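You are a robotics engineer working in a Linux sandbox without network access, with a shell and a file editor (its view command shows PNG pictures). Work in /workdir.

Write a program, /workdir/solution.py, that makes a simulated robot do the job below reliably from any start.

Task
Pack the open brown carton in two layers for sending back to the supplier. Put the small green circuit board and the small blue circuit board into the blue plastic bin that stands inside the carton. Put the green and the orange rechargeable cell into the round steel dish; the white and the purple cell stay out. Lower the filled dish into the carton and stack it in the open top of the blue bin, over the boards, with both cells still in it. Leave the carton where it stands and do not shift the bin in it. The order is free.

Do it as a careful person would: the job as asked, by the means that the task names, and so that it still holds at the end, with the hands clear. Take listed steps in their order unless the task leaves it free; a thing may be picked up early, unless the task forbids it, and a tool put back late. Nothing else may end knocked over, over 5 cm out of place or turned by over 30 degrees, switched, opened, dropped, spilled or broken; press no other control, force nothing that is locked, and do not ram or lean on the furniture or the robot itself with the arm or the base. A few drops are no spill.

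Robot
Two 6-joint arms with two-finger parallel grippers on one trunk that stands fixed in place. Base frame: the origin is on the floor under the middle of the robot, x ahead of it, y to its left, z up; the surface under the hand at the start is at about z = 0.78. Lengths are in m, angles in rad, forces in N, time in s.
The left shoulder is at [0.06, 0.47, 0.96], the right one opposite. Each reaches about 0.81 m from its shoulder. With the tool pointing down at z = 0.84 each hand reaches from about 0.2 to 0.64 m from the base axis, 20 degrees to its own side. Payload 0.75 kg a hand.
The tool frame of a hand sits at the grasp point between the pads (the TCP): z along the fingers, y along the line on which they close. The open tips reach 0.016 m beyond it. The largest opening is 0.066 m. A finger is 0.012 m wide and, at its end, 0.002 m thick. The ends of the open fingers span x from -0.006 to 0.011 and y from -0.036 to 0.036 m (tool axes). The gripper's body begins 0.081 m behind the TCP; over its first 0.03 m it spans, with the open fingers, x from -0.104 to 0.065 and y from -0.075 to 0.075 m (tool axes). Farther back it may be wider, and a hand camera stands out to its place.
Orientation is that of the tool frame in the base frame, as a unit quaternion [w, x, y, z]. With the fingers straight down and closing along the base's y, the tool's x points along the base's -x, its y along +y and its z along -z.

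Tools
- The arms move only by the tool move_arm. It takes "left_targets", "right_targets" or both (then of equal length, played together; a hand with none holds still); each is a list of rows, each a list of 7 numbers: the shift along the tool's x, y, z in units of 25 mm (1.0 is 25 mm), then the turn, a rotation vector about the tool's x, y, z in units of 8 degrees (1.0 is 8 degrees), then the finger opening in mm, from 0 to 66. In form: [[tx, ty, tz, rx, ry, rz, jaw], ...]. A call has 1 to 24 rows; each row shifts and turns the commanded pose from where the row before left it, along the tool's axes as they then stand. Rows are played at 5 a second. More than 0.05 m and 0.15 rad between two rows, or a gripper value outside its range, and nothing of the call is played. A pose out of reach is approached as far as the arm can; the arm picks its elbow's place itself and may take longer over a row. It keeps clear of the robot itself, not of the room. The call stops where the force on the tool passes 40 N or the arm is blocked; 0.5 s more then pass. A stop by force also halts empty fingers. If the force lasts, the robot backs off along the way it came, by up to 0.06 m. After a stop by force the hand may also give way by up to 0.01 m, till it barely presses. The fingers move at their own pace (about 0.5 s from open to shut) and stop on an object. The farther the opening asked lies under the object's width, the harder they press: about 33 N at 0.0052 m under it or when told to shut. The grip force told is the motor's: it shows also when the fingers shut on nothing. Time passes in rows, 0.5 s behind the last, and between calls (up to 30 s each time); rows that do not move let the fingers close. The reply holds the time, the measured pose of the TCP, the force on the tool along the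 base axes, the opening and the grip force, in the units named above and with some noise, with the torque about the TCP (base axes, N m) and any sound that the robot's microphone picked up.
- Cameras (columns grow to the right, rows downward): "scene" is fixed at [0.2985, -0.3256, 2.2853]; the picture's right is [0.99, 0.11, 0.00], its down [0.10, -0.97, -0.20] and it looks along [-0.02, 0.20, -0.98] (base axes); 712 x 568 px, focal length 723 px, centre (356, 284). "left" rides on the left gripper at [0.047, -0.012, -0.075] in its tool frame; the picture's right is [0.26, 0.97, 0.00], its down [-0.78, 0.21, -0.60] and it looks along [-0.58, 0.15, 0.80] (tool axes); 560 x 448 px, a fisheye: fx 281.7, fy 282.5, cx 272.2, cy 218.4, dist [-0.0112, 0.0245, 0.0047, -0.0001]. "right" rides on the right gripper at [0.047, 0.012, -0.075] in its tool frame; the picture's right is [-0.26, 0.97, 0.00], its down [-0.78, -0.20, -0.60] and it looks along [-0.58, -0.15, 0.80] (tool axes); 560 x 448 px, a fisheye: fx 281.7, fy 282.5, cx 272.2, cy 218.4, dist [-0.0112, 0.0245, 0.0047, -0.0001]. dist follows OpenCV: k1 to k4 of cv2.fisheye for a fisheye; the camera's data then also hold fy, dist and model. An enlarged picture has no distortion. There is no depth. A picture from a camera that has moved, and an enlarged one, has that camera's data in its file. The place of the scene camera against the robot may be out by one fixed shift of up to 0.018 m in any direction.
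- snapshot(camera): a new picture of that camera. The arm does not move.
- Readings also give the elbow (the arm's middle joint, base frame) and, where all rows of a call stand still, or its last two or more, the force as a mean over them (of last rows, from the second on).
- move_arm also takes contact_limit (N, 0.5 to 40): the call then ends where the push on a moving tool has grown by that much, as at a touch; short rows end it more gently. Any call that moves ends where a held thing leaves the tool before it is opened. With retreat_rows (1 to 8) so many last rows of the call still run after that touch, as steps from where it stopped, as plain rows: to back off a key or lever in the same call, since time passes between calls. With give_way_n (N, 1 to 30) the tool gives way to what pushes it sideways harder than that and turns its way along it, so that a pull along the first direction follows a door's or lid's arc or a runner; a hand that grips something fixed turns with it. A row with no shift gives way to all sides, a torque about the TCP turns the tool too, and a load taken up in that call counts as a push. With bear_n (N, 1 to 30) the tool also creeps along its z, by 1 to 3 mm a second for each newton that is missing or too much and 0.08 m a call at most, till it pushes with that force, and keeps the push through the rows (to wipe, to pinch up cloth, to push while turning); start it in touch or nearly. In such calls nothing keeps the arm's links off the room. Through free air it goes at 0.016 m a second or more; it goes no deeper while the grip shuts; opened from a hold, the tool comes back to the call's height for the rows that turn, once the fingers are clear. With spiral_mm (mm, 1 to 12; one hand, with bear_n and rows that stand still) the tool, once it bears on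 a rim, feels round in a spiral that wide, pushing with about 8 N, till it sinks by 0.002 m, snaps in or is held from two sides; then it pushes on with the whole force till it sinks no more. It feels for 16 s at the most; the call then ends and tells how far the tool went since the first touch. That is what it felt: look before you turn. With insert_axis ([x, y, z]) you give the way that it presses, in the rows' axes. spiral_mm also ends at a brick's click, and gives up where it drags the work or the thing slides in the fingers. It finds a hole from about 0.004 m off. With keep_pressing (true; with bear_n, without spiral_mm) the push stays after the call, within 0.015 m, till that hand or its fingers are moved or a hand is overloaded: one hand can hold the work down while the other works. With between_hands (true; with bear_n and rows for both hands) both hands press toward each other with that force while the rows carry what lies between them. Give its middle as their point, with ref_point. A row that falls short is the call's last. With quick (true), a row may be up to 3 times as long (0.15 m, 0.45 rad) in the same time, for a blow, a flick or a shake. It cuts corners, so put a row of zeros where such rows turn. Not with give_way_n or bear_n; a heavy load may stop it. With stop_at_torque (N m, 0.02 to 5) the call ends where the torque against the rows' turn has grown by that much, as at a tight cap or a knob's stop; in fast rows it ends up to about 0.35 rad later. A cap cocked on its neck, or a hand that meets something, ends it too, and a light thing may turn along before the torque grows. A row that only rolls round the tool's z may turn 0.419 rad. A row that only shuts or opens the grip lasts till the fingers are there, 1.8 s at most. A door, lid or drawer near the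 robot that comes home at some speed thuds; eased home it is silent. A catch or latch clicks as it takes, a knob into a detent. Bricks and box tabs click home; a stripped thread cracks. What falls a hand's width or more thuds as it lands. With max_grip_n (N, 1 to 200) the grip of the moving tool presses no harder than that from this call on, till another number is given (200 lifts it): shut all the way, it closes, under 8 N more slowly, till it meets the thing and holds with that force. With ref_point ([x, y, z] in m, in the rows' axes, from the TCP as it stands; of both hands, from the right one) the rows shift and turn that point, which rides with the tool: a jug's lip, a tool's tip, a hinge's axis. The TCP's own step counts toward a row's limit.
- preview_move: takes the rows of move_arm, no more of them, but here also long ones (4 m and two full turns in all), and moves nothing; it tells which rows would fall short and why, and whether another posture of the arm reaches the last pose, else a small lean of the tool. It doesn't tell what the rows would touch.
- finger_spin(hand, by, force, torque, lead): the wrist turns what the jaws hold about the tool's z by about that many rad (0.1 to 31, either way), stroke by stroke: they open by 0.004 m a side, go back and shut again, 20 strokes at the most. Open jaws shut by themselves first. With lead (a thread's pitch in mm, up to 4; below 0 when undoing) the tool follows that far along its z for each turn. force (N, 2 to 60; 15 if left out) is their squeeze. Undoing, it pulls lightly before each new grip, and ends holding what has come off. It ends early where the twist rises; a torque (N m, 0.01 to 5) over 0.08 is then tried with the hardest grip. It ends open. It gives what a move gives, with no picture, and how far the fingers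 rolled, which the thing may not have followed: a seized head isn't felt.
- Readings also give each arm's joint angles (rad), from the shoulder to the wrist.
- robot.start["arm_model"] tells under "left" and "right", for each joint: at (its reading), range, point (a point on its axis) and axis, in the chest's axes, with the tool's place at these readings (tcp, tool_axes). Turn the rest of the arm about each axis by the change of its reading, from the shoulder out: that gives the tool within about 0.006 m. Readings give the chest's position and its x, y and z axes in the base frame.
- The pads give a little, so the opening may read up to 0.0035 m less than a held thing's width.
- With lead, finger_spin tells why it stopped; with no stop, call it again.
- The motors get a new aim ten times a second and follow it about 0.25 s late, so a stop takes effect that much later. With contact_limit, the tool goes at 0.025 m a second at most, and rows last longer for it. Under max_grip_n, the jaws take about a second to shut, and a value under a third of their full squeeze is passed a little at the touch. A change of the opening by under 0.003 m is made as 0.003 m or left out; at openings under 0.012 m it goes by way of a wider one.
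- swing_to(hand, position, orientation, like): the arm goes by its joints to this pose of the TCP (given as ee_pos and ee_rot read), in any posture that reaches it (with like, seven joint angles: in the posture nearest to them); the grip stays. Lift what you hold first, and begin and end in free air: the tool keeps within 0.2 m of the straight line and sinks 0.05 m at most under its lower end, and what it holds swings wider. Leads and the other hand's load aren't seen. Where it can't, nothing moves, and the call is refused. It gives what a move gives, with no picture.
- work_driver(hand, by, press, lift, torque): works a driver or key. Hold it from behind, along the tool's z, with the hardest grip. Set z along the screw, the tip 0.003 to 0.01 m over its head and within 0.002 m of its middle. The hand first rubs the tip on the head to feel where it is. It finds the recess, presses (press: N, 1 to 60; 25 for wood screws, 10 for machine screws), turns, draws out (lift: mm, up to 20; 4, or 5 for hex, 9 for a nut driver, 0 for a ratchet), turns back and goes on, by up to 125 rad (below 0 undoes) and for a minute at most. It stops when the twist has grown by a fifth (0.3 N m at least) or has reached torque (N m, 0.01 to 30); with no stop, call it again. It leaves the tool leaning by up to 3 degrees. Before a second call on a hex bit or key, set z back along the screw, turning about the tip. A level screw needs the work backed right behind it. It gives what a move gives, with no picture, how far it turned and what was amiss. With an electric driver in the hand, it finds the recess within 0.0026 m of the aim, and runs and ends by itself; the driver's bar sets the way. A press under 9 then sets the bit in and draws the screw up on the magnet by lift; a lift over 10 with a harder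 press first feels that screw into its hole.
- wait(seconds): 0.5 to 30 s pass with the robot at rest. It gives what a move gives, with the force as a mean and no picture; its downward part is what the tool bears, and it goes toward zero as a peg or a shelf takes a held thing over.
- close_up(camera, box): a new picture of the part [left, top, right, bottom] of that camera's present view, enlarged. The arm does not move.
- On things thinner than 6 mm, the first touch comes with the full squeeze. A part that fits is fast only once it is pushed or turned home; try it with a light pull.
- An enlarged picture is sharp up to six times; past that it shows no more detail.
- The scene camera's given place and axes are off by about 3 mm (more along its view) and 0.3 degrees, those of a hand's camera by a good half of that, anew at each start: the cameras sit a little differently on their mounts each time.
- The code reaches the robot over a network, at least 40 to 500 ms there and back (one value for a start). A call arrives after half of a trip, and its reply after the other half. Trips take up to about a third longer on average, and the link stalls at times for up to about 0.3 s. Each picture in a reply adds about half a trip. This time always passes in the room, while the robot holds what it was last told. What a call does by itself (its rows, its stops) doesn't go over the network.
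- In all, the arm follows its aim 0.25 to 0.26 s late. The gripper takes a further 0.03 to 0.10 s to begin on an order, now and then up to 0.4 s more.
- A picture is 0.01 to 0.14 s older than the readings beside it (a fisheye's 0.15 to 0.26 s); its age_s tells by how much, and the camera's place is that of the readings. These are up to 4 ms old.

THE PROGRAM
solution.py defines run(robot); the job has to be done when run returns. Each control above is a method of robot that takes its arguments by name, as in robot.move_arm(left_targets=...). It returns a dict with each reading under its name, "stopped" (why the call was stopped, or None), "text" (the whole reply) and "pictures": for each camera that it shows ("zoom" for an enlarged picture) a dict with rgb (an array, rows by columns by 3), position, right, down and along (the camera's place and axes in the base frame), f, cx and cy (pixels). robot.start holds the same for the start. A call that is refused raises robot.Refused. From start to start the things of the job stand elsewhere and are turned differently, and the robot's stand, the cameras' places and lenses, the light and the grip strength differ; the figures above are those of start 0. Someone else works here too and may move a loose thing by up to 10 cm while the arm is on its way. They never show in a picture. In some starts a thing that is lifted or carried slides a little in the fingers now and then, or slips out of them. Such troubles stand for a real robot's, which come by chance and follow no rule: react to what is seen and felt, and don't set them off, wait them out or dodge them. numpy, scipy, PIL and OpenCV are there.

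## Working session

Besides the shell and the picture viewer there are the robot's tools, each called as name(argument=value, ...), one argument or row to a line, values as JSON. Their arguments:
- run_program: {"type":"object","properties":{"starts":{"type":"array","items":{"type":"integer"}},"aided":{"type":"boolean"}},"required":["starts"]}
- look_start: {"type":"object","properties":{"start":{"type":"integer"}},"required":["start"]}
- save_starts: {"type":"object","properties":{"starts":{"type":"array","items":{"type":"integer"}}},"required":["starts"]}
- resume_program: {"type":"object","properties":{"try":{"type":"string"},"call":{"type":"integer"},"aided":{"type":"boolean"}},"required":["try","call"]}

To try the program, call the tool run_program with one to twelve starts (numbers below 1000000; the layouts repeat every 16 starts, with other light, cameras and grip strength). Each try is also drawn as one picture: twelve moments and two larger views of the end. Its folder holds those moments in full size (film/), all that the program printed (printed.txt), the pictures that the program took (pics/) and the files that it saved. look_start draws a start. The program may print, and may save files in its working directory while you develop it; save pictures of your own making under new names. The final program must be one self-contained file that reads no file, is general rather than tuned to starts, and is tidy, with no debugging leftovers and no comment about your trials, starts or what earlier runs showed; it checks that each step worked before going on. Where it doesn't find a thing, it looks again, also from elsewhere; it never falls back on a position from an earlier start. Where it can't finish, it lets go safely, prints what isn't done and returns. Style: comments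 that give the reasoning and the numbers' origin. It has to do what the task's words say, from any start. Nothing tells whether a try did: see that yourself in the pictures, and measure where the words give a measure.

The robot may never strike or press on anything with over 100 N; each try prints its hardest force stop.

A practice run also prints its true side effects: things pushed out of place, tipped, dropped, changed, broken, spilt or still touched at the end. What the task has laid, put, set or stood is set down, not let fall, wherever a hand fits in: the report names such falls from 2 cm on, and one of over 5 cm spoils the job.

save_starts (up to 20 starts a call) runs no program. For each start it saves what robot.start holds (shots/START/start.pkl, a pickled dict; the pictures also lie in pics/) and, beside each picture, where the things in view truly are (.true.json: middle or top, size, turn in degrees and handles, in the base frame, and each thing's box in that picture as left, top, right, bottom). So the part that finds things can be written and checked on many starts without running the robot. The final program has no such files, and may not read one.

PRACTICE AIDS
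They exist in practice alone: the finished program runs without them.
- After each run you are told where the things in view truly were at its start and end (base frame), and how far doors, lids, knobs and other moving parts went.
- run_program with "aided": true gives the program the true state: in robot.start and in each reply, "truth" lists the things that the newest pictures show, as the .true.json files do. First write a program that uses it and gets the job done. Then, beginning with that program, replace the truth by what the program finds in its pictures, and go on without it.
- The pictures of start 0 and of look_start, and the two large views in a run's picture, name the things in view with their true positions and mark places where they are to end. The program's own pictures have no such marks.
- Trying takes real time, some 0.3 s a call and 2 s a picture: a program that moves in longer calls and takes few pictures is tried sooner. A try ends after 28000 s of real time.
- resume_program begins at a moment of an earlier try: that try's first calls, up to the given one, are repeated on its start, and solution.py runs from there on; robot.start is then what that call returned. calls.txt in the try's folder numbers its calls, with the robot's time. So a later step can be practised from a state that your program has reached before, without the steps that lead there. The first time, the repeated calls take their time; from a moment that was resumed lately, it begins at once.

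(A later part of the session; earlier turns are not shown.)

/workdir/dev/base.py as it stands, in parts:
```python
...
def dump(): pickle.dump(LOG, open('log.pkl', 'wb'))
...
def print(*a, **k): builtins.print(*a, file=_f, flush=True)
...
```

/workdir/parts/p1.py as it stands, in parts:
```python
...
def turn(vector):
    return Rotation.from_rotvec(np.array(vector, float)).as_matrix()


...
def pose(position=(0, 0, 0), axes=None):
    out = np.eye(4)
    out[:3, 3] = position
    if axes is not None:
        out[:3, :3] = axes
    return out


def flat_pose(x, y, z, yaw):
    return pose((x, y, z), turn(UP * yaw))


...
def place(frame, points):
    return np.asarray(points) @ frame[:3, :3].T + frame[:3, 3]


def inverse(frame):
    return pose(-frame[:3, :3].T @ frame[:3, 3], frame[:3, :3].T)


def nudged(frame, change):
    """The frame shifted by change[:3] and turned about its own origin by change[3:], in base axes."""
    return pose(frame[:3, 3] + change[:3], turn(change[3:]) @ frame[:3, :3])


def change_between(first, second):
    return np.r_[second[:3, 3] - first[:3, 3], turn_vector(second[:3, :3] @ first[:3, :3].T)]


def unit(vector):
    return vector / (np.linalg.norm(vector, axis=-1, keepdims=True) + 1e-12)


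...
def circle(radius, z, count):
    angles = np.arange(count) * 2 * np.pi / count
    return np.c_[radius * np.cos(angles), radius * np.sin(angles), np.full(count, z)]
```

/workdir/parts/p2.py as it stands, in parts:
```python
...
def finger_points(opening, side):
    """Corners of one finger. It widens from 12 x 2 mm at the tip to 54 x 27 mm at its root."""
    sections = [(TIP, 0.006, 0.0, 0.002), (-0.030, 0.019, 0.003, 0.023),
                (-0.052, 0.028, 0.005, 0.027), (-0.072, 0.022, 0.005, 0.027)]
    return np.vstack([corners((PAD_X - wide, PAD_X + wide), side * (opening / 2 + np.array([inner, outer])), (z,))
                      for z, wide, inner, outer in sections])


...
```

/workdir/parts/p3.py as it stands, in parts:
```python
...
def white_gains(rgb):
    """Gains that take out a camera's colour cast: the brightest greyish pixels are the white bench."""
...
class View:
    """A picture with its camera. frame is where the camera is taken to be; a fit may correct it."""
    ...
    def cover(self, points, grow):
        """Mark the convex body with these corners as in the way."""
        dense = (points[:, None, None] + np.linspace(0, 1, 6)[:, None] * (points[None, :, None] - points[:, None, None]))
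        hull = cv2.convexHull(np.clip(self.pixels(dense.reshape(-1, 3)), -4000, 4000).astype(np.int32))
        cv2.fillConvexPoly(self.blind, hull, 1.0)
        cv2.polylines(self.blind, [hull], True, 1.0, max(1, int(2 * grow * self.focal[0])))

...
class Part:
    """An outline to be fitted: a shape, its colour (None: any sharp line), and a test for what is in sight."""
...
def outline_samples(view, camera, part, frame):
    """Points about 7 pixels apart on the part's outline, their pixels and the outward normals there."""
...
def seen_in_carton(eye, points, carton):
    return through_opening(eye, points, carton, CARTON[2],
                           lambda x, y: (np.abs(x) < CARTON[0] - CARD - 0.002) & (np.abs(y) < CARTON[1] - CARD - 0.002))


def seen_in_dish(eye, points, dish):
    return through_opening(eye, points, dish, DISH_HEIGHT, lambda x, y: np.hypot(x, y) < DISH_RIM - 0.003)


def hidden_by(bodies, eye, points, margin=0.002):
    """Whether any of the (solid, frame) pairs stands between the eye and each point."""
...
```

```bash
cd /workdir; cat > dev/lib.py <<'EOF'
import pickle, glob, json, sys, time
for _p in sorted(glob.glob('/workdir/parts/p[0-9]*.py')): exec(compile(open(_p).read(), _p, 'exec'))
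np.set_printoptions(precision=1, suppress=True, linewidth=170)
def q2m(q): return Rotation.from_quat([q[1], q[2], q[3], q[0]]).as_matrix()
NAMES={'open carton':'carton','repair bin':'bin','green relay board':'green board','burnt blue relay board':'blue board','green rechargeable cell':'green cell','orange rechargeable cell':'orange cell','steel parts dish':'dish'}
def true_frames(things, out=None):
    out={} if out is None else out
    for t in things:
        n=NAMES.get(t['name'])
        if n:
            x,y,z=t['centre']; yaw=t['yaw']+{'carton':4,'bin':90,'green cell':90,'orange cell':90}.get(n,0)
            out[n]=flat_pose(x,y,z if 'cell' in n else z-t['size'][2]/2,yaw*DEG)
    return out
def draw(view, camera, parts, frames, im=None, col=(255,255,0), k=1):
    im=cv2.resize(np.clip(view.rgb,0,255).astype('u1'),None,fx=k,fy=k) if im is None else im
    for p,f in zip(parts,frames):
        _,px,_=outline_samples(view,camera,p,f)
        for q in px: cv2.circle(im,(int(((q[0]+.5)*k-.5)*16),int(((q[1]+.5)*k-.5)*16)),14,col,-1,cv2.LINE_AA,4)
    return im
def sheet(tiles,cols,out='/tmp/m0.png',w=None):
    if w: tiles=[cv2.resize(t,(w,int(w*t.shape[0]/t.shape[1])),interpolation=cv2.INTER_AREA) for t in tiles]
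    H=max(t.shape[0] for t in tiles); W=max(t.shape[1] for t in tiles)
    M=np.zeros((H*((len(tiles)+cols-1)//cols),W*cols,3),'u1')
    for i,t in enumerate(tiles): M[i//cols*H:i//cols*H+t.shape[0],i%cols*W:i%cols*W+t.shape[1]]=t
    cv2.imwrite(out,M[...,::-1])
EOF
cat > dev/a5.py <<'EOF'
exec(open('/workdir/dev/lib.py').read())
D=[];tiles=[]
for st in (2,5,13):
    log=pickle.load(open(f'/workdir/runs/007_start{st}/log.pkl','rb')); S=log[0][1]; T=true_frames(S['truth'])
    G={c:white_gains(S['pictures'][c]['rgb']) for c in ('left','right')}
    for tag,r in log:
        if 'left_ee_pos' in r: last=r
        true_frames(r['truth'],T)
        if not tag.startswith('pic'): continue
        side=tag[4:]; v=View(r['pictures'][side],G[side]); tool=pose(last[side+'_ee_pos'],q2m(last[side+'_ee_rot']))
        for s in (-1,1): v.cover(place(tool,finger_points(.066,s)),0.015)
        v.cover(place(tool,RAIL),0.02)
        car=[(CARTON_BODY,T['carton'])]
        free=lambda e,p,f: ~hidden_by(car,e,p)
        parts=[Part(CARTON_BODY,'orange'),Part(BIN_RIM,'blue',lambda e,p,f: seen_in_carton(e,p,T['carton'])&(place(inverse(f),p)[:,0]>-0.095))]; fr=[T['carton'],T['bin']]
        for c in ('green','blue'):
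            parts.append(Part(BOARD_PLATE,c,lambda e,p,f: ~hidden_by(car+[(RELAY_BODY,f),(TERMINAL_BODY,f)],e,p,0.001))); fr.append(T[c+' board'])
        for c in ('green','orange'): parts.append(Part(CELL_BODY,c,free)); fr.append(T[c+' cell'])
        cam=inverse(tool)@v.frame
        b=lambda x:(nudged(tool,x)@cam,fr)
        t0=time.time(); f=Fit(v,parts,b,[.01]*3+[.07]*3,0.13)
        parts+=[Part(DISH_RIM_LINE,None,free),Part(DISH_FLOOR_LINE,None,lambda e,p,f: free(e,p,f)&seen_in_dish(e,p,f))]; fr+=[T['dish']]*2
        f=Fit(v,parts,b,[.01]*3+[.07]*3,0.03,f.x)
        sd=np.sqrt(np.diag(f.cov))
        D.append(dict(st=st,side=side,q=np.array(last[side+'_joint angles']),tool=tool,x=f.x,cov=f.cov,model=S['arm_model'][side],found=f.found,shown=f.shown,force=last[side+'_wrist_force']))
        if st==2: print(side[0],np.array(last[side+'_joint angles'])[[0,1,3,4,5,6]],f.x[:3]*1000,f.x[3:]/DEG,'sd %.1f %.1f'%(sd[:3].max()*1000,sd[3:].max()/DEG),'%.2f'%(np.dot(f.shown,f.found)/max(1,sum(f.shown))),sum(f.shown))
        im=draw(v,f.camera,parts,f.frames); im[v.blind>0]=im[v.blind>0]//2+[60,0,0]; tiles.append(im)
print(time.time()-t0)
pickle.dump(D,open('/workdir/dev/kin.pkl','wb')); sheet([tiles[i] for i in (1,15,25,37,70,125)],3)
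EOF
python3 dev/a5.py
```

```text
l [0.5 0.3 1.7 0.  1.1 2.4] [-0.5 -2.5  2.4] [-2.2 -0.2  2.3] sd 0.7 0.3 0.96 82
l [ 0.5 -0.2  2.1 -0.   0.9 -1.7] [-1.4 -1.4  3. ] [-2.5 -0.4  2.2] sd 1.0 0.3 0.92 98
l [0.5 0.2 1.7 0.  1.2 1.6] [-1.5 -5.1  1.9] [-1.5 -0.1  2.2] sd 2.0 0.7 0.86 79
l [ 0.6 -0.1  2.2 -0.2  1.1  1.9] [-3.4 -3.8  0.6] [-2.4 -0.   2.4] sd 2.5 1.2 1.00 84
l [ 0.7 -0.1  2.1  0.   1.1 -1.1] [-3.  -3.1  2.7] [-2.2 -0.1  2.4] sd 0.6 0.2 0.94 107
l [0.4 0.3 1.7 0.3 1.2 0.7] [ 0.7 -2.5  3.8] [-1.6 -0.2  2.7] sd 0.5 0.2 0.99 104
l [ 0.3  0.2  1.8  0.   1.2 -1.7] [-0.7 -1.1  2. ] [-2.2 -0.8  2.1] sd 1.0 0.3 0.99 95
l [ 0.6 -0.3  2.3 -0.2  0.9  0.9] [-3.9 -3.7  1.8] [-2.4  0.1  2.3] sd 0.9 0.3 0.95 75
l [ 0.5 -0.   2.2  0.   1.  -2.2] [-0.8 -2.2  2.1] [-2.3 -0.1  2.6] sd 0.7 0.3 0.89 76
l [ 0.7 -0.1  2.1 -0.3  1.   0.6] [-4.6 -3.4  0.4] [-2.4  0.1  2.2] sd 1.2 0.4 0.97 67
l [ 0.6  0.2  1.7  0.   1.2 -0.1] [-2.6 -3.7  2.2] [-1.8 -0.4  2.7] sd 1.2 0.5 1.00 64
l [ 0.8 -0.   2.1 -0.   1.   0.6] [-4.2 -4.4  2.6] [-1.9  0.3  2.5] sd 0.7 0.2 0.97 101
l [1.  0.3 1.3 0.  1.5 1.4] [-4.2 -3.3  3.7] [-2.2  1.   1.8] sd 0.7 0.2 0.98 151
l [ 1.   0.5  1.   0.2  1.9 -1.8] [-2.9 -1.9  3.6] [-2.2  1.   2. ] sd 2.0 0.6 0.98 112
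l [ 1.   0.3  1.3 -0.   1.6  0.5] [-5.2 -3.   2.9] [-2.1  0.9  1.7] sd 0.5 0.1 0.96 193
l [ 0.8  0.5  0.9  0.   1.7 -2.3] [-2.4 -1.4  3. ] [-2.8  0.6  1.5] sd 0.4 0.1 0.98 256
l [ 1.1  0.5  0.9 -0.   1.7  1.2] [-4.3 -2.9  4. ] [-2.2  1.2  1.3] sd 0.6 0.2 0.97 193
l [0.7 0.4 1.3 0.3 1.3 1.3] [-0.6 -2.   6.3] [-2.4  1.   2.2] sd 0.6 0.3 0.99 149
l [1.1 0.5 1.  0.  1.6 1.3] [-4.2 -2.9  4. ] [-2.3  1.2  1.5] sd 0.5 0.1 0.98 177
l [1.1 0.5 1.  0.1 1.6 0.8] [-4.5 -2.5  4.6] [-2.   1.3  1.6] sd 0.3 0.1 0.94 201
l [0.9 0.5 0.9 0.  1.7 2.1] [-2.8 -2.4  3.9] [-2.5  1.   1.5] sd 0.7 0.2 0.96 154
l [ 1.2  0.5  1.1 -0.   1.3  2.2] [-4.2 -3.4  4.6] [-1.9  1.3  1.5] sd 0.5 0.2 0.99 131
r [ 0.6 -0.1  2.2  0.   1.   2.2] [ 5.6  5.9 -4.2] [-0.1 -0.6 -0.3] sd 1.0 0.5 0.92 154
r [0.4 0.1 1.9 0.  1.1 1.3] [-0.   5.9  0.3] [ 0.6 -2.9  0.2] sd 0.8 0.4 0.84 181
r [0.6 0.  2.1 0.  1.  1.1] [-0.4  6.9 -1.9] [ 0.8 -2.6  0. ] sd 0.5 0.2 0.87 189
r [ 0.6 -0.2  2.1  0.   1.2 -1.7] [-1.5  5.4 -0.7] [-0.1 -2.6 -0. ] sd 0.8 0.3 0.93 166
r [ 0.4 -0.2  2.1  0.   1.2  1.9] [ 5.   7.6 -1.4] [-0.1 -1.8  0.9] sd 2.1 0.7 0.86 147
r [ 0.6 -0.   2.1 -0.1  1.  -1.8] [-1.   4.9 -0.4] [ 0.1 -2.3  0.2] sd 0.5 0.3 0.96 167
r [ 0.5 -0.1  2.   0.   1.2 -0.8] [-0.7  4.9 -1.8] [ 0.3 -2.   0.1] sd 0.7 0.2 0.89 159
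r [0.5 0.  2.  0.  1.2 1.5] [ 1.   4.  -1.3] [ 1.4 -2.6  0.2] sd 0.8 0.3 0.82 192
r [ 0.4 -0.   2.1  0.   1.1 -2. ] [ 0.8  3.6 -1.4] [-0.4 -1.9  0.2] sd 0.9 0.3 0.87 145
r [ 0.5 -0.   2.1  0.1  1.2 -2.1] [-1.9  4.6 -2.2] [-0.7 -3.1 -0.1] sd 0.7 0.2 0.89 169
r [ 0.6  0.1  2.   0.   1.1 -0.5] [-0.4  5.  -1.5] [ 0.7 -1.4  0.2] sd 0.5 0.3 0.91 133
r [ 0.8  0.1  2.  -0.2  1.2 -0.3] [-2.4  6.3 -3.1] [ 1.1 -1.3  0.7] sd 0.4 0.2 0.94 144
r [ 0.9  0.5  0.9  0.   1.7 -2.1] [-1.3  6.1 -2.8] [ 1.1 -1.9 -0.1] sd 0.6 0.2 0.93 175
r [ 1.   0.2  1.5 -0.1  1.2  1.7] [-2.8 10.   0.7] [ 1.7 -1.8  0.2] sd 0.8 0.3 0.95 167
r [1.  0.3 1.4 0.  1.5 0.8] [-4.2  9.2 -2.5] [ 1.8 -1.6  0. ] sd 0.4 0.1 0.89 215
r [ 1.1  0.3  1.4 -0.1  1.4  0.9] [-5.1  9.7 -2.4] [ 1.8 -1.6  0.3] sd 0.4 0.1 0.93 280
r [ 1.1  0.6  0.9 -0.   1.7  2.4] [-2.3 10.3 -2.7] [ 1.6 -1.8  0.1] sd 0.5 0.2 0.94 178
r [ 1.1  0.7  0.7  0.   1.8 -0.4] [-5.2  6.9 -3.4] [ 1.8 -1.5  0.1] sd 0.5 0.2 0.98 160
r [1.1 0.5 1.  0.  1.7 1.1] [-4.4  9.7 -3.1] [ 1.8 -1.8 -0. ] sd 0.4 0.1 0.92 225
r [ 1.1  0.6  0.9 -0.2  1.7  2. ] [-2.4 10.6 -3.2] [ 1.4 -1.9  0.5] sd 0.7 0.2 0.96 155
r [ 0.9  0.5  1.1 -0.   1.6 -2.4] [-0.7  6.3 -2.4] [ 1.  -1.8  0. ] sd 0.8 0.2 0.93 133
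r [ 1.   0.6  1.  -0.3  1.6  1.7] [-3.2 10.1 -1.1] [ 1.6 -2.3  0.8] sd 0.8 0.2 0.98 191
0.07374119758605957
```

View /tmp/m0.png

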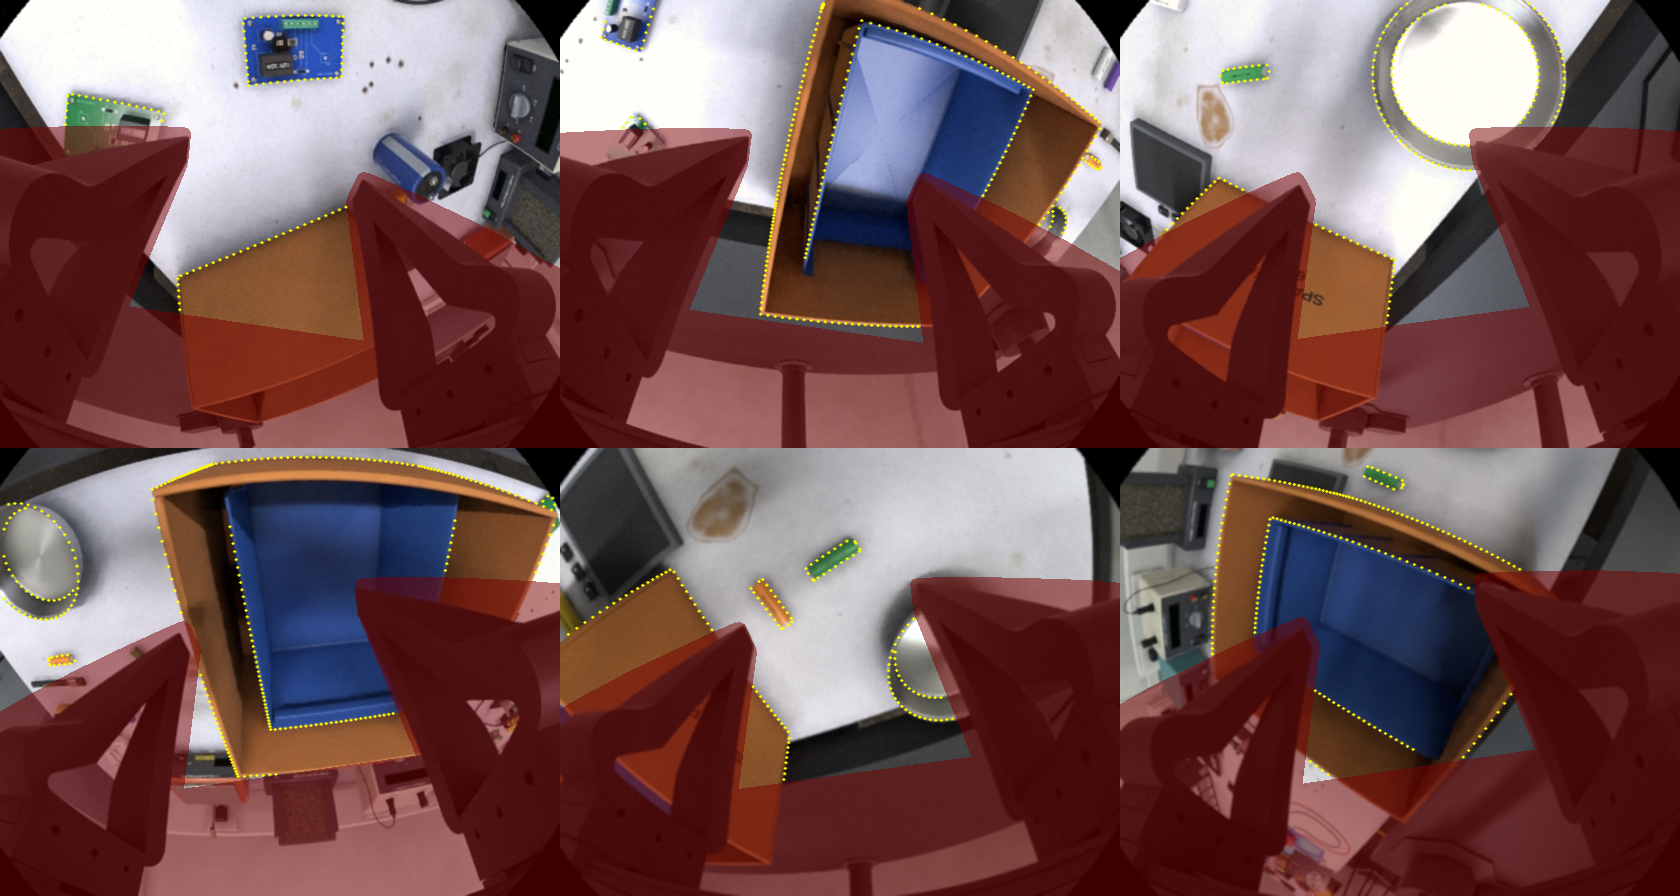

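```bash
cd /workdir; cat > dev/a6.py <<'EOF'
exec(open('/workdir/dev/lib.py').read())
D=pickle.load(open('/workdir/dev/kin.pkl','rb'))
J6=[0,1,3,4,5,6]
def chain(m,q):
    F=np.eye(4); P=[];A=[]
    for j in J6:
        p=np.array(m['point'][j])+[0,0,.96]; a=unit(np.array(m['axis'][j]))
        P.append(place(F,p)); A.append(F[:3,:3]@a); R=turn(a*(q[j]-m['at'][j])); F=F@pose(p-R@p,R)
    return np.array(P),np.array(A),F@pose(np.array(m['tcp'])+[0,0,.96],np.array(m['tool_axes']).T)
def cols(d,mode):
    P,A,T=chain(d['model'],d['q']); p=d['tool'][:3,3]; R=d['tool'][:3,:3]
    J=np.vstack([np.cross(A,p-P).T,A.T])
    C=[J]; sd=[.04]*6
    cam=R@np.array([.047,0,-.075])
    C.append(np.vstack([R,np.zeros((3,3))])); sd+=[.002]*3
    C.append(np.vstack([np.cross(R.T,-cam).T,R])); sd+=[.004]*3
    # gravity torques from rough masses
    ms=[(0.8,(P[1]+P[2])/2,1),(0.7,(P[2]+P[4])/2,2),(0.95,P[4]+R@[-.01,0,.085],5)]
    tau=np.array([sum(A[j]@np.cross(c-P[j],[0,0,-9.81*m]) for m,c,k in ms if k>=j) for j in range(6)])
    d['tau']=tau; d['fk']=change_between(T,d['tool'])
    if 'g' in mode: C.append(J*tau); sd+=[.001,.01,.01,.05,.05,.05]
    if 'b' in mode: C.append(J*np.tanh(tau/np.array([1,.3,.3,.05,.05,.05]))); sd+=[.01]*6
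    if 'w' in mode: C.append(np.vstack([np.eye(3),np.zeros((3,3))])); sd+=[.005]*3
    if 'r' in mode: C.append(np.vstack([np.cross(np.eye(3),p-P[1]).T,np.eye(3)])[:,:2]); sd+=[.01]*2
    return np.hstack(C),np.array(sd)
for mode in ['','w','g','gw','gb','gbwr']:
    print('mode',mode); allr=[]
    for st in (2,5,13):
        for side in ('left','right'):
            ds=[d for d in D if d['st']==st and d['side']==side and np.sqrt(np.diag(d['cov']))[3:].max()<0.6*DEG]
            H=[cols(d,mode) for d in ds]; sd=H[0][1]; Ws=[np.linalg.inv(d['cov']+np.diag([.0005]*3+[.002]*3)**2) for d in ds]; w=np.ones(len(ds))
            for it in range(4):
                N=np.diag(sd**-2)+sum(k*h.T@W@h for k,(h,_),W in zip(w,H,Ws)); x=np.linalg.solve(N,sum(k*h.T@W@d['x'] for k,(h,_),W,d in zip(w,H,Ws,ds)))
                r=np.array([d['x']-h@x for (h,_),d in zip(H,ds)]); w=1/(1+np.array([a@W@a for a,W in zip(r,Ws)])/20)
            allr.append(r)
            if mode in('','gb'): print(st,side[0],len(ds),'off',x[:6]/DEG,'mount',x[6:9]*1000,x[9:12]/DEG,x[12:]/DEG)
    r=np.vstack(allr); print('  rms',r[:,:3].std(0)*1000,r[:,3:].std(0)/DEG,' p95',np.percentile(abs(r[:,:3]),95,0)*1000,np.percentile(abs(r[:,3:]),95,0)/DEG)
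print(np.abs([d['fk'] for d in D if 'fk' in d]).max(0)*1000)
EOF
python3 dev/a6.py
```

```text
mode 
2 l 19 off [-0.4 -1.   1.   2.  -1.4  1.2] mount [ 0.6 -0.5 -1. ] [-0.1  0.1 -0. ] []
2 r 21 off [ 1.  -0.3  1.1 -0.7 -2.7  1.1] mount [ 1.1  1.2 -0.6] [-0.3 -0.  -0. ] []
5 l 19 off [ 1.   0.8 -1.2 -3.6  1.8  0.9] mount [-1.8  0.   0.6] [-0.   0.1 -0. ] []
5 r 20 off [ 1.4  0.1  0.  -3.2 -0.7 -4.5] mount [-0.7 -0.3 -3.3] [ 0.   0.1 -0. ] []
13 l 17 off [-0.9  0.1 -0.8  1.7  1.6 -0.7] mount [0.4 0.3 1.5] [-0.1  0.   0. ] []
13 r 19 off [ 2.1  0.4  0.1 -4.8 -1.4 -1.9] mount [ 0.6  1.  -3.5] [-0.1  0.1 -0. ] []
  rms [1.7 1.6 1.1] [0.4 0.4 0.2]  p95 [3.2 2.9 2.3] [0.8 0.9 0.4]
mode w
  rms [1.3 1.2 1. ] [0.4 0.4 0.2]  p95 [3.  2.  2.2] [0.7 0.9 0.4]
mode g
  rms [1.6 1.5 1. ] [0.4 0.4 0.2]  p95 [3.5 2.8 2.2] [0.7 1.  0.4]
mode gw
  rms [1.3 1.2 0.9] [0.4 0.4 0.2]  p95 [3.  2.  2.2] [0.7 0.9 0.4]
mode gb
2 l 19 off [-0.4 -1.3  1.1  2.  -1.3  1.2] mount [ 0.5 -0.6  0.1] [-0.1  0.1 -0. ] [ 0.   0.  -0.1 -0.2  0.5  0.2  0.  -0.1  0.1  0.1 -0.1  0.1]
2 r 21 off [ 1.1 -0.8  1.8 -0.7 -2.6  1.1] mount [0.9 1.2 0.2] [-0.3 -0.  -0. ] [ 0.   0.1 -0.3 -0.4  0.4 -0.1  0.  -0.1  0.1  0.1 -0.  -0.1]
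5 l 19 off [ 1.   1.8 -1.2 -3.7  1.8  0.9] mount [-1.4 -0.2 -1.1] [-0.1  0.  -0. ] [ 0.  -0.1 -0.  -0.8 -0.4  0.2  0.   0.1 -0.1 -0.   0.1  0.2]
5 r 20 off [ 1.4  0.8  0.6 -3.2 -0.5 -4.5] mount [-0.4 -0.  -3.8] [ 0.1  0.1 -0. ] [ 0.  -0.1 -0.2 -0.2 -0.7 -0.4  0.   0.   0.  -0.   0.1 -0.3]
13 l 17 off [-0.9  0.5 -0.9  1.7  1.7 -0.7] mount [0.4 0.3 1.6] [-0.1 -0.   0. ] [ 0.  -0.1  0.   0.9 -0.4  0.5  0.   0.  -0.1 -0.1  0.1  0.4]
13 r 19 off [ 2.1  0.7  0.1 -4.7 -1.4 -1.9] mount [ 0.9  1.1 -4.4] [-0.1  0.1 -0. ] [ 0.  -0.  -0.  -0.7 -0.8  0.   0.   0.   0.   0.  -0.   0. ]
  rms [1.6 1.5 1. ] [0.4 0.4 0.2]  p95 [3.5 2.7 2.2] [0.7 1.  0.4]
mode gbwr
  rms [1.2 1.1 0.8] [0.4 0.4 0.2]  p95 [2.8 1.9 1.8] [0.7 0.9 0.3]
[0.9 0.8 0.7 2.9 3.7 2.5]
```

```bash
cd /workdir; cat > dev/a7.py <<'EOF'
exec(open('/workdir/dev/lib.py').read())
import re
src=open('/workdir/dev/a6.py').read(); exec(src[src.index('J6='):src.index('def cols')])
from PIL import Image, ImageDraw
rows=[]
for st in (2,5,13):
    log=pickle.load(open(f'/workdir/runs/007_start{st}/log.pkl','rb')); S=log[0][1]
    mv=[(t,r) for t,r in log[1:] if 'left_ee_pos' in r]; lines=[l for l in open(f'/workdir/runs/007_start{st}/log.txt') if ' cmd ' in l]
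    assert len(mv)==len(lines); prev={s:np.array(S[s+'_joint angles']) for s in('left','right')}
    for (t,r),l in zip(mv,lines):
        side='left' if ' left t' in l else 'right'
        e=np.array(re.search(r'err \[([^\]]*)\]',l).group(1).split(),float)/1000; w=np.array(re.search(r'rot \[([^\]]*)\]',l).group(1).split(),float)*DEG
        q=np.array(r[side+'_joint angles']); P,A,T=chain(S['arm_model'][side],q); J=np.vstack([np.cross(A,T[:3,3]-P).T,A.T])
        dq=-np.linalg.solve(J,np.r_[e,w]); tau=-J.T@np.r_[r[side+'_wrist_force'],r[side+'_torque']]
        if np.abs(e).max()<0.03: rows.append((st,side=='left',*dq,*tau,*(q-prev[side])[J6],*q[J6],t=='at'))
        prev[side]=q
R=np.array(rows,float); im=np.full((560,1500,3),255,'u1')
for j in range(6):
    dq,tau,mv=R[:,2+j],R[:,8+j],R[:,14+j]
    k=np.polyfit(dq,tau,1); print(j,'kp %.1f off %.2f  resid(deg) %.2f'%(k[0],k[1],np.std(dq-(tau-k[1])/k[0])/DEG), end=' | ')
    for st in (2,5,13):
        for sd in (1,0):
            m=(R[:,0]==st)&(R[:,1]==sd); print('%.2f/%.2f'%(np.median(dq[m&(mv>0.05)])/DEG if (m&(mv>.05)).any() else 0,np.median(dq[m&(mv<-0.05)])/DEG if (m&(mv<-.05)).any() else 0),end=' ')
    print()
    for a,b,c,s in zip(dq,tau,mv,R[:,1]):
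        col=(255,0,0) if s else (0,0,255)
        cv2.circle(im,(int(j*250+125+np.clip(c,-.3,.3)*400),int(140-a/DEG*80)),1,col,-1); cv2.circle(im,(int(j*250+125+b/np.abs(tau).max()*120),int(420-a/DEG*80)),1,col,-1)
im[140]=im[420]=150; im[:,125::250]=150; im[:,::250]=0
cv2.imwrite('/tmp/m0.png',im)
EOF
python3 dev/a7.py
```

```text
0 kp 14.5 off -0.04  resid(deg) 1.73 | 0.25/0.10 0.11/-0.11 0.35/-0.02 0.43/0.14 0.35/-0.00 0.35/0.13 
1 kp 17.8 off -0.48  resid(deg) 5.75 | 0.65/-0.76 0.61/-1.32 0.67/-1.11 0.76/-0.91 0.61/-1.00 0.87/-0.87 
2 kp 89.0 off -0.19  resid(deg) 2.43 | 0.34/-0.68 0.52/-0.37 0.32/-0.77 0.42/-0.74 0.57/-0.54 0.14/-0.85 
3 kp 1.8 off 0.02  resid(deg) 6.24 | -0.40/-0.55 -0.02/-0.22 -0.12/-0.31 0.20/-0.40 -0.39/-0.69 -0.05/-0.31 
4 kp -23.9 off -0.11  resid(deg) 6.05 | 0.38/-0.14 0.25/-0.31 0.32/-0.21 0.53/-0.16 0.18/-0.43 0.52/-0.18 
5 kp 0.6 off -0.00  resid(deg) 3.74 | 0.54/-0.12 0.21/-0.34 0.32/-0.12 0.69/-0.08 0.36/-0.07 0.37/-0.26 
```

View /tmp/m0.png

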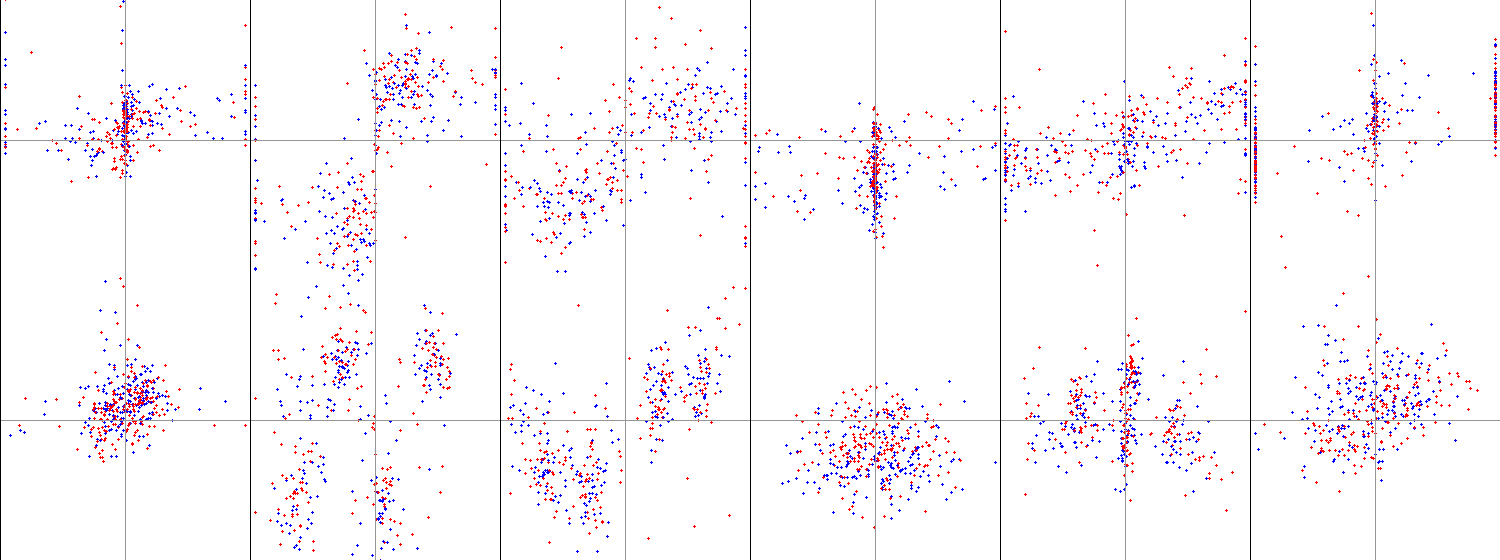

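```bash
cd /workdir; ls; ls dev parts runs; cat parts/p1.py parts/p2.py
```

```text
dev
parts
pics
runs
shots
solution.py
start0
dev:
a2.py
a3.py
a5.py
a6.py
a7.py
base.py
col.py
e1.py
e2.py
e3.py
e4.py
e5.py
kin.pkl
lib.py
mont.py

parts:
p1.py
p2.py
p3.py

runs:
002_start0
003_start0
004_start0
005_start0
006_start13
006_start2
006_start5
007_start13
007_start2
007_start5
import itertools

import cv2
import numpy as np
from scipy.spatial import ConvexHull
from scipy.spatial.transform import Rotation

DEG = np.pi / 180
UP = np.array([0.0, 0.0, 1.0])
DOWN = np.diag([-1.0, 1.0, -1.0])       # the tool's axes with the fingers straight down


# ---------------------------------------------------------------- poses (4 x 4 matrices)

def turn(vector):
    return Rotation.from_rotvec(np.array(vector, float)).as_matrix()


def turn_vector(matrix):
    return Rotation.from_matrix(matrix).as_rotvec()


def pose(position=(0, 0, 0), axes=None):
    out = np.eye(4)
    out[:3, 3] = position
    if axes is not None:
        out[:3, :3] = axes
    return out


def flat_pose(x, y, z, yaw):
    return pose((x, y, z), turn(UP * yaw))


def yaw_of(frame):
    return np.arctan2(frame[1, 0], frame[0, 0])


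def place(frame, points):
    return np.asarray(points) @ frame[:3, :3].T + frame[:3, 3]


def inverse(frame):
    return pose(-frame[:3, :3].T @ frame[:3, 3], frame[:3, :3].T)


def nudged(frame, change):
    """The frame shifted by change[:3] and turned about its own origin by change[3:], in base axes."""
    return pose(frame[:3, 3] + change[:3], turn(change[3:]) @ frame[:3, :3])


def change_between(first, second):
    return np.r_[second[:3, 3] - first[:3, 3], turn_vector(second[:3, :3] @ first[:3, :3].T)]


def unit(vector):
    return vector / (np.linalg.norm(vector, axis=-1, keepdims=True) + 1e-12)


def heading(angle):
    return np.array([np.cos(angle), np.sin(angle), 0.0])


def wrapped(angle):
    return (angle + np.pi) % (2 * np.pi) - np.pi


def corners(xs, ys, zs):
    return np.array(list(itertools.product(xs, ys, zs)), float)


def circle(radius, z, count):
    angles = np.arange(count) * 2 * np.pi / count
    return np.c_[radius * np.cos(angles), radius * np.sin(angles), np.full(count, z)]


# ---------------------------------------------------------------- the things
# Sizes in m, measured on enlarged pictures of the things. Each thing's origin is the middle
# of its foot; a cell's is its centre, with its axis along x.

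CARTON = np.array([0.125, 0.105, 0.180])        # half length, half width, height
CARD = 0.004                                    # thickness of the carton's walls and floor
BIN = np.array([0.1175, 0.075, 0.125])          # half length and half width at the rim, height
BIN_TOP_INSIDE = np.array([0.105, 0.0715])      # free half sizes at the rim (a ledge takes some length)
BIN_FLOOR_INSIDE = np.array([0.107, 0.064])     # and at the floor: the walls slope
BIN_FLOOR = 0.004
BOARD = np.array([0.045, 0.030, 0.007])         # half length, half width, height of its face on the spacers
RELAY = np.array([0.0222, 0.0116, 0.022])       # middle of the relay's top on the board
RELAY_HALF = np.array([0.0125, 0.0095])
CELL_HALF, CELL_RADIUS = 0.025, 0.007
DISH_RIM, DISH_HEIGHT = 0.075, 0.042            # radius and height of the rim
DISH_FLOOR_RADIUS, DISH_FLOOR = 0.0628, 0.014   # the floor stands this high on the dish's foot
DISH_FOOT_RADIUS = 0.045


class Solid:
    """A convex body: it hides what lies behind it, and its outline can be fitted to a picture."""

    def __init__(self, points):
        hull = ConvexHull(points)
        self.points, self.middle = points, points.mean(0)
        self.planes = np.unique(hull.equations.round(9), axis=0)
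        edges = [(*np.intersect1d(hull.simplices[a], hull.simplices[b]), a, b)
                 for a, near in enumerate(hull.neighbors) for b in near
                 if a < b and hull.equations[a, :3] @ hull.equations[b, :3] < 0.9999]
        edges = np.array(edges)
        self.ends, self.faces = points[edges[:, :2]], hull.equations[edges[:, 2:]]

    def outline(self, eye):
        """The edges between a face that the eye sees and one that it doesn't."""
        facing = self.faces[..., :3] @ eye + self.faces[..., 3] > 0
        return self.ends[facing[:, 0] != facing[:, 1]]

    def hides(self, eye, points, margin=0.0):
        """Whether the sight lines to the points pass through the body, grown by the margin."""
        height = self.planes[:, :3] @ eye + self.planes[:, 3] - margin
        rate = (points - eye) @ self.planes[:, :3].T
        crossing = -height / np.where(np.abs(rate) < 1e-12, 1e-12, rate)
        enter = np.where(rate < 0, crossing, 0.0).max(-1)
        leave = np.where(rate >= 0, crossing, 1.0).min(-1)
        return np.maximum(enter, 0) < np.minimum(leave, 1)


class Loop:
    """A closed flat curve, such as a rim."""

    def __init__(self, points):
        self.middle = points.mean(0)
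        self.ends = np.stack([points, np.roll(points, -1, 0)], 1)

    def outline(self, eye):
        return self.ends


def box(half_x, half_y, low, high):
    return corners((-half_x, half_x), (-half_y, half_y), (low, high))


CARTON_BODY = Solid(box(*CARTON[:2], 0, CARTON[2]))
# The bin's open end is cut back a little, so only the straight part of its rim is fitted.
BIN_RIM = Loop(corners((-BIN[0], BIN[0]), (-BIN[1], BIN[1]), (BIN[2],))[[0, 1, 3, 2]])
BOARD_PLATE = Solid(box(*BOARD[:2], BOARD[2] - 0.0016, BOARD[2]))
RELAY_BODY = Solid(box(*RELAY_HALF, BOARD[2], RELAY[2]) + [RELAY[0], RELAY[1], 0])
TERMINAL_BODY = Solid(corners((-0.017, 0.014), (-0.027, -0.020), (BOARD[2], 0.0175)))
CELL_BODY = Solid(np.vstack([circle(CELL_RADIUS, z, 16) for z in (-CELL_HALF, CELL_HALF)])[:, [2, 0, 1]])
DISH_RIM_LINE = Loop(circle(DISH_RIM - 0.0005, DISH_HEIGHT - 0.0005, 72))
DISH_FLOOR_LINE = Loop(circle(DISH_FLOOR_RADIUS, DISH_FLOOR + 0.001, 72))
DISH_BODY = Solid(np.vstack([circle(DISH_RIM, DISH_HEIGHT, 24), circle(DISH_FLOOR_RADIUS, DISH_FLOOR - 0.002, 24),
                             circle(DISH_FOOT_RADIUS, 0, 24)]))


# ---------------------------------------------------------------- the hand
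# Tool axes, from enlarged side views of the gripper; they agree with the robot's description.

TIP = 0.016             # the fingertips reach this far beyond the TCP
PAD_X = 0.0035          # the middle of the pads lies this far off the TCP along the tool's x


def finger_points(opening, side):
    """Corners of one finger. It widens from 12 x 2 mm at the tip to 54 x 27 mm at its root."""
    sections = [(TIP, 0.006, 0.0, 0.002), (-0.030, 0.019, 0.003, 0.023),
                (-0.052, 0.028, 0.005, 0.027), (-0.072, 0.022, 0.005, 0.027)]
    return np.vstack([corners((PAD_X - wide, PAD_X + wide), side * (opening / 2 + np.array([inner, outer])), (z,))
                      for z, wide, inner, outer in sections])


RAIL = corners((-0.018, 0.018), (-0.075, 0.075), (-0.072, -0.100))
RAIL_BACK = corners((-0.040, 0.032), (-0.045, 0.045), (-0.085, -0.105))
BLOCK = np.array([(x, y, z) for y in (-0.023, 0.023)         # the slanting block that stands out on the -x side
                  for x, z in ((-0.106, -0.094), (-0.117, -0.116), (-0.075, -0.136), (-0.064, -0.113))])
BRACKET = corners((-0.070, -0.030), (-0.020, 0.020), (-0.112, -0.135))
LENS = corners((0.020, 0.065), (-0.024, 0.024), (-0.070, -0.098))      # the hand camera, on the +x side
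WRIST = corners((-0.042, 0.022), (-0.030, 0.030), (-0.100, -0.225))
```

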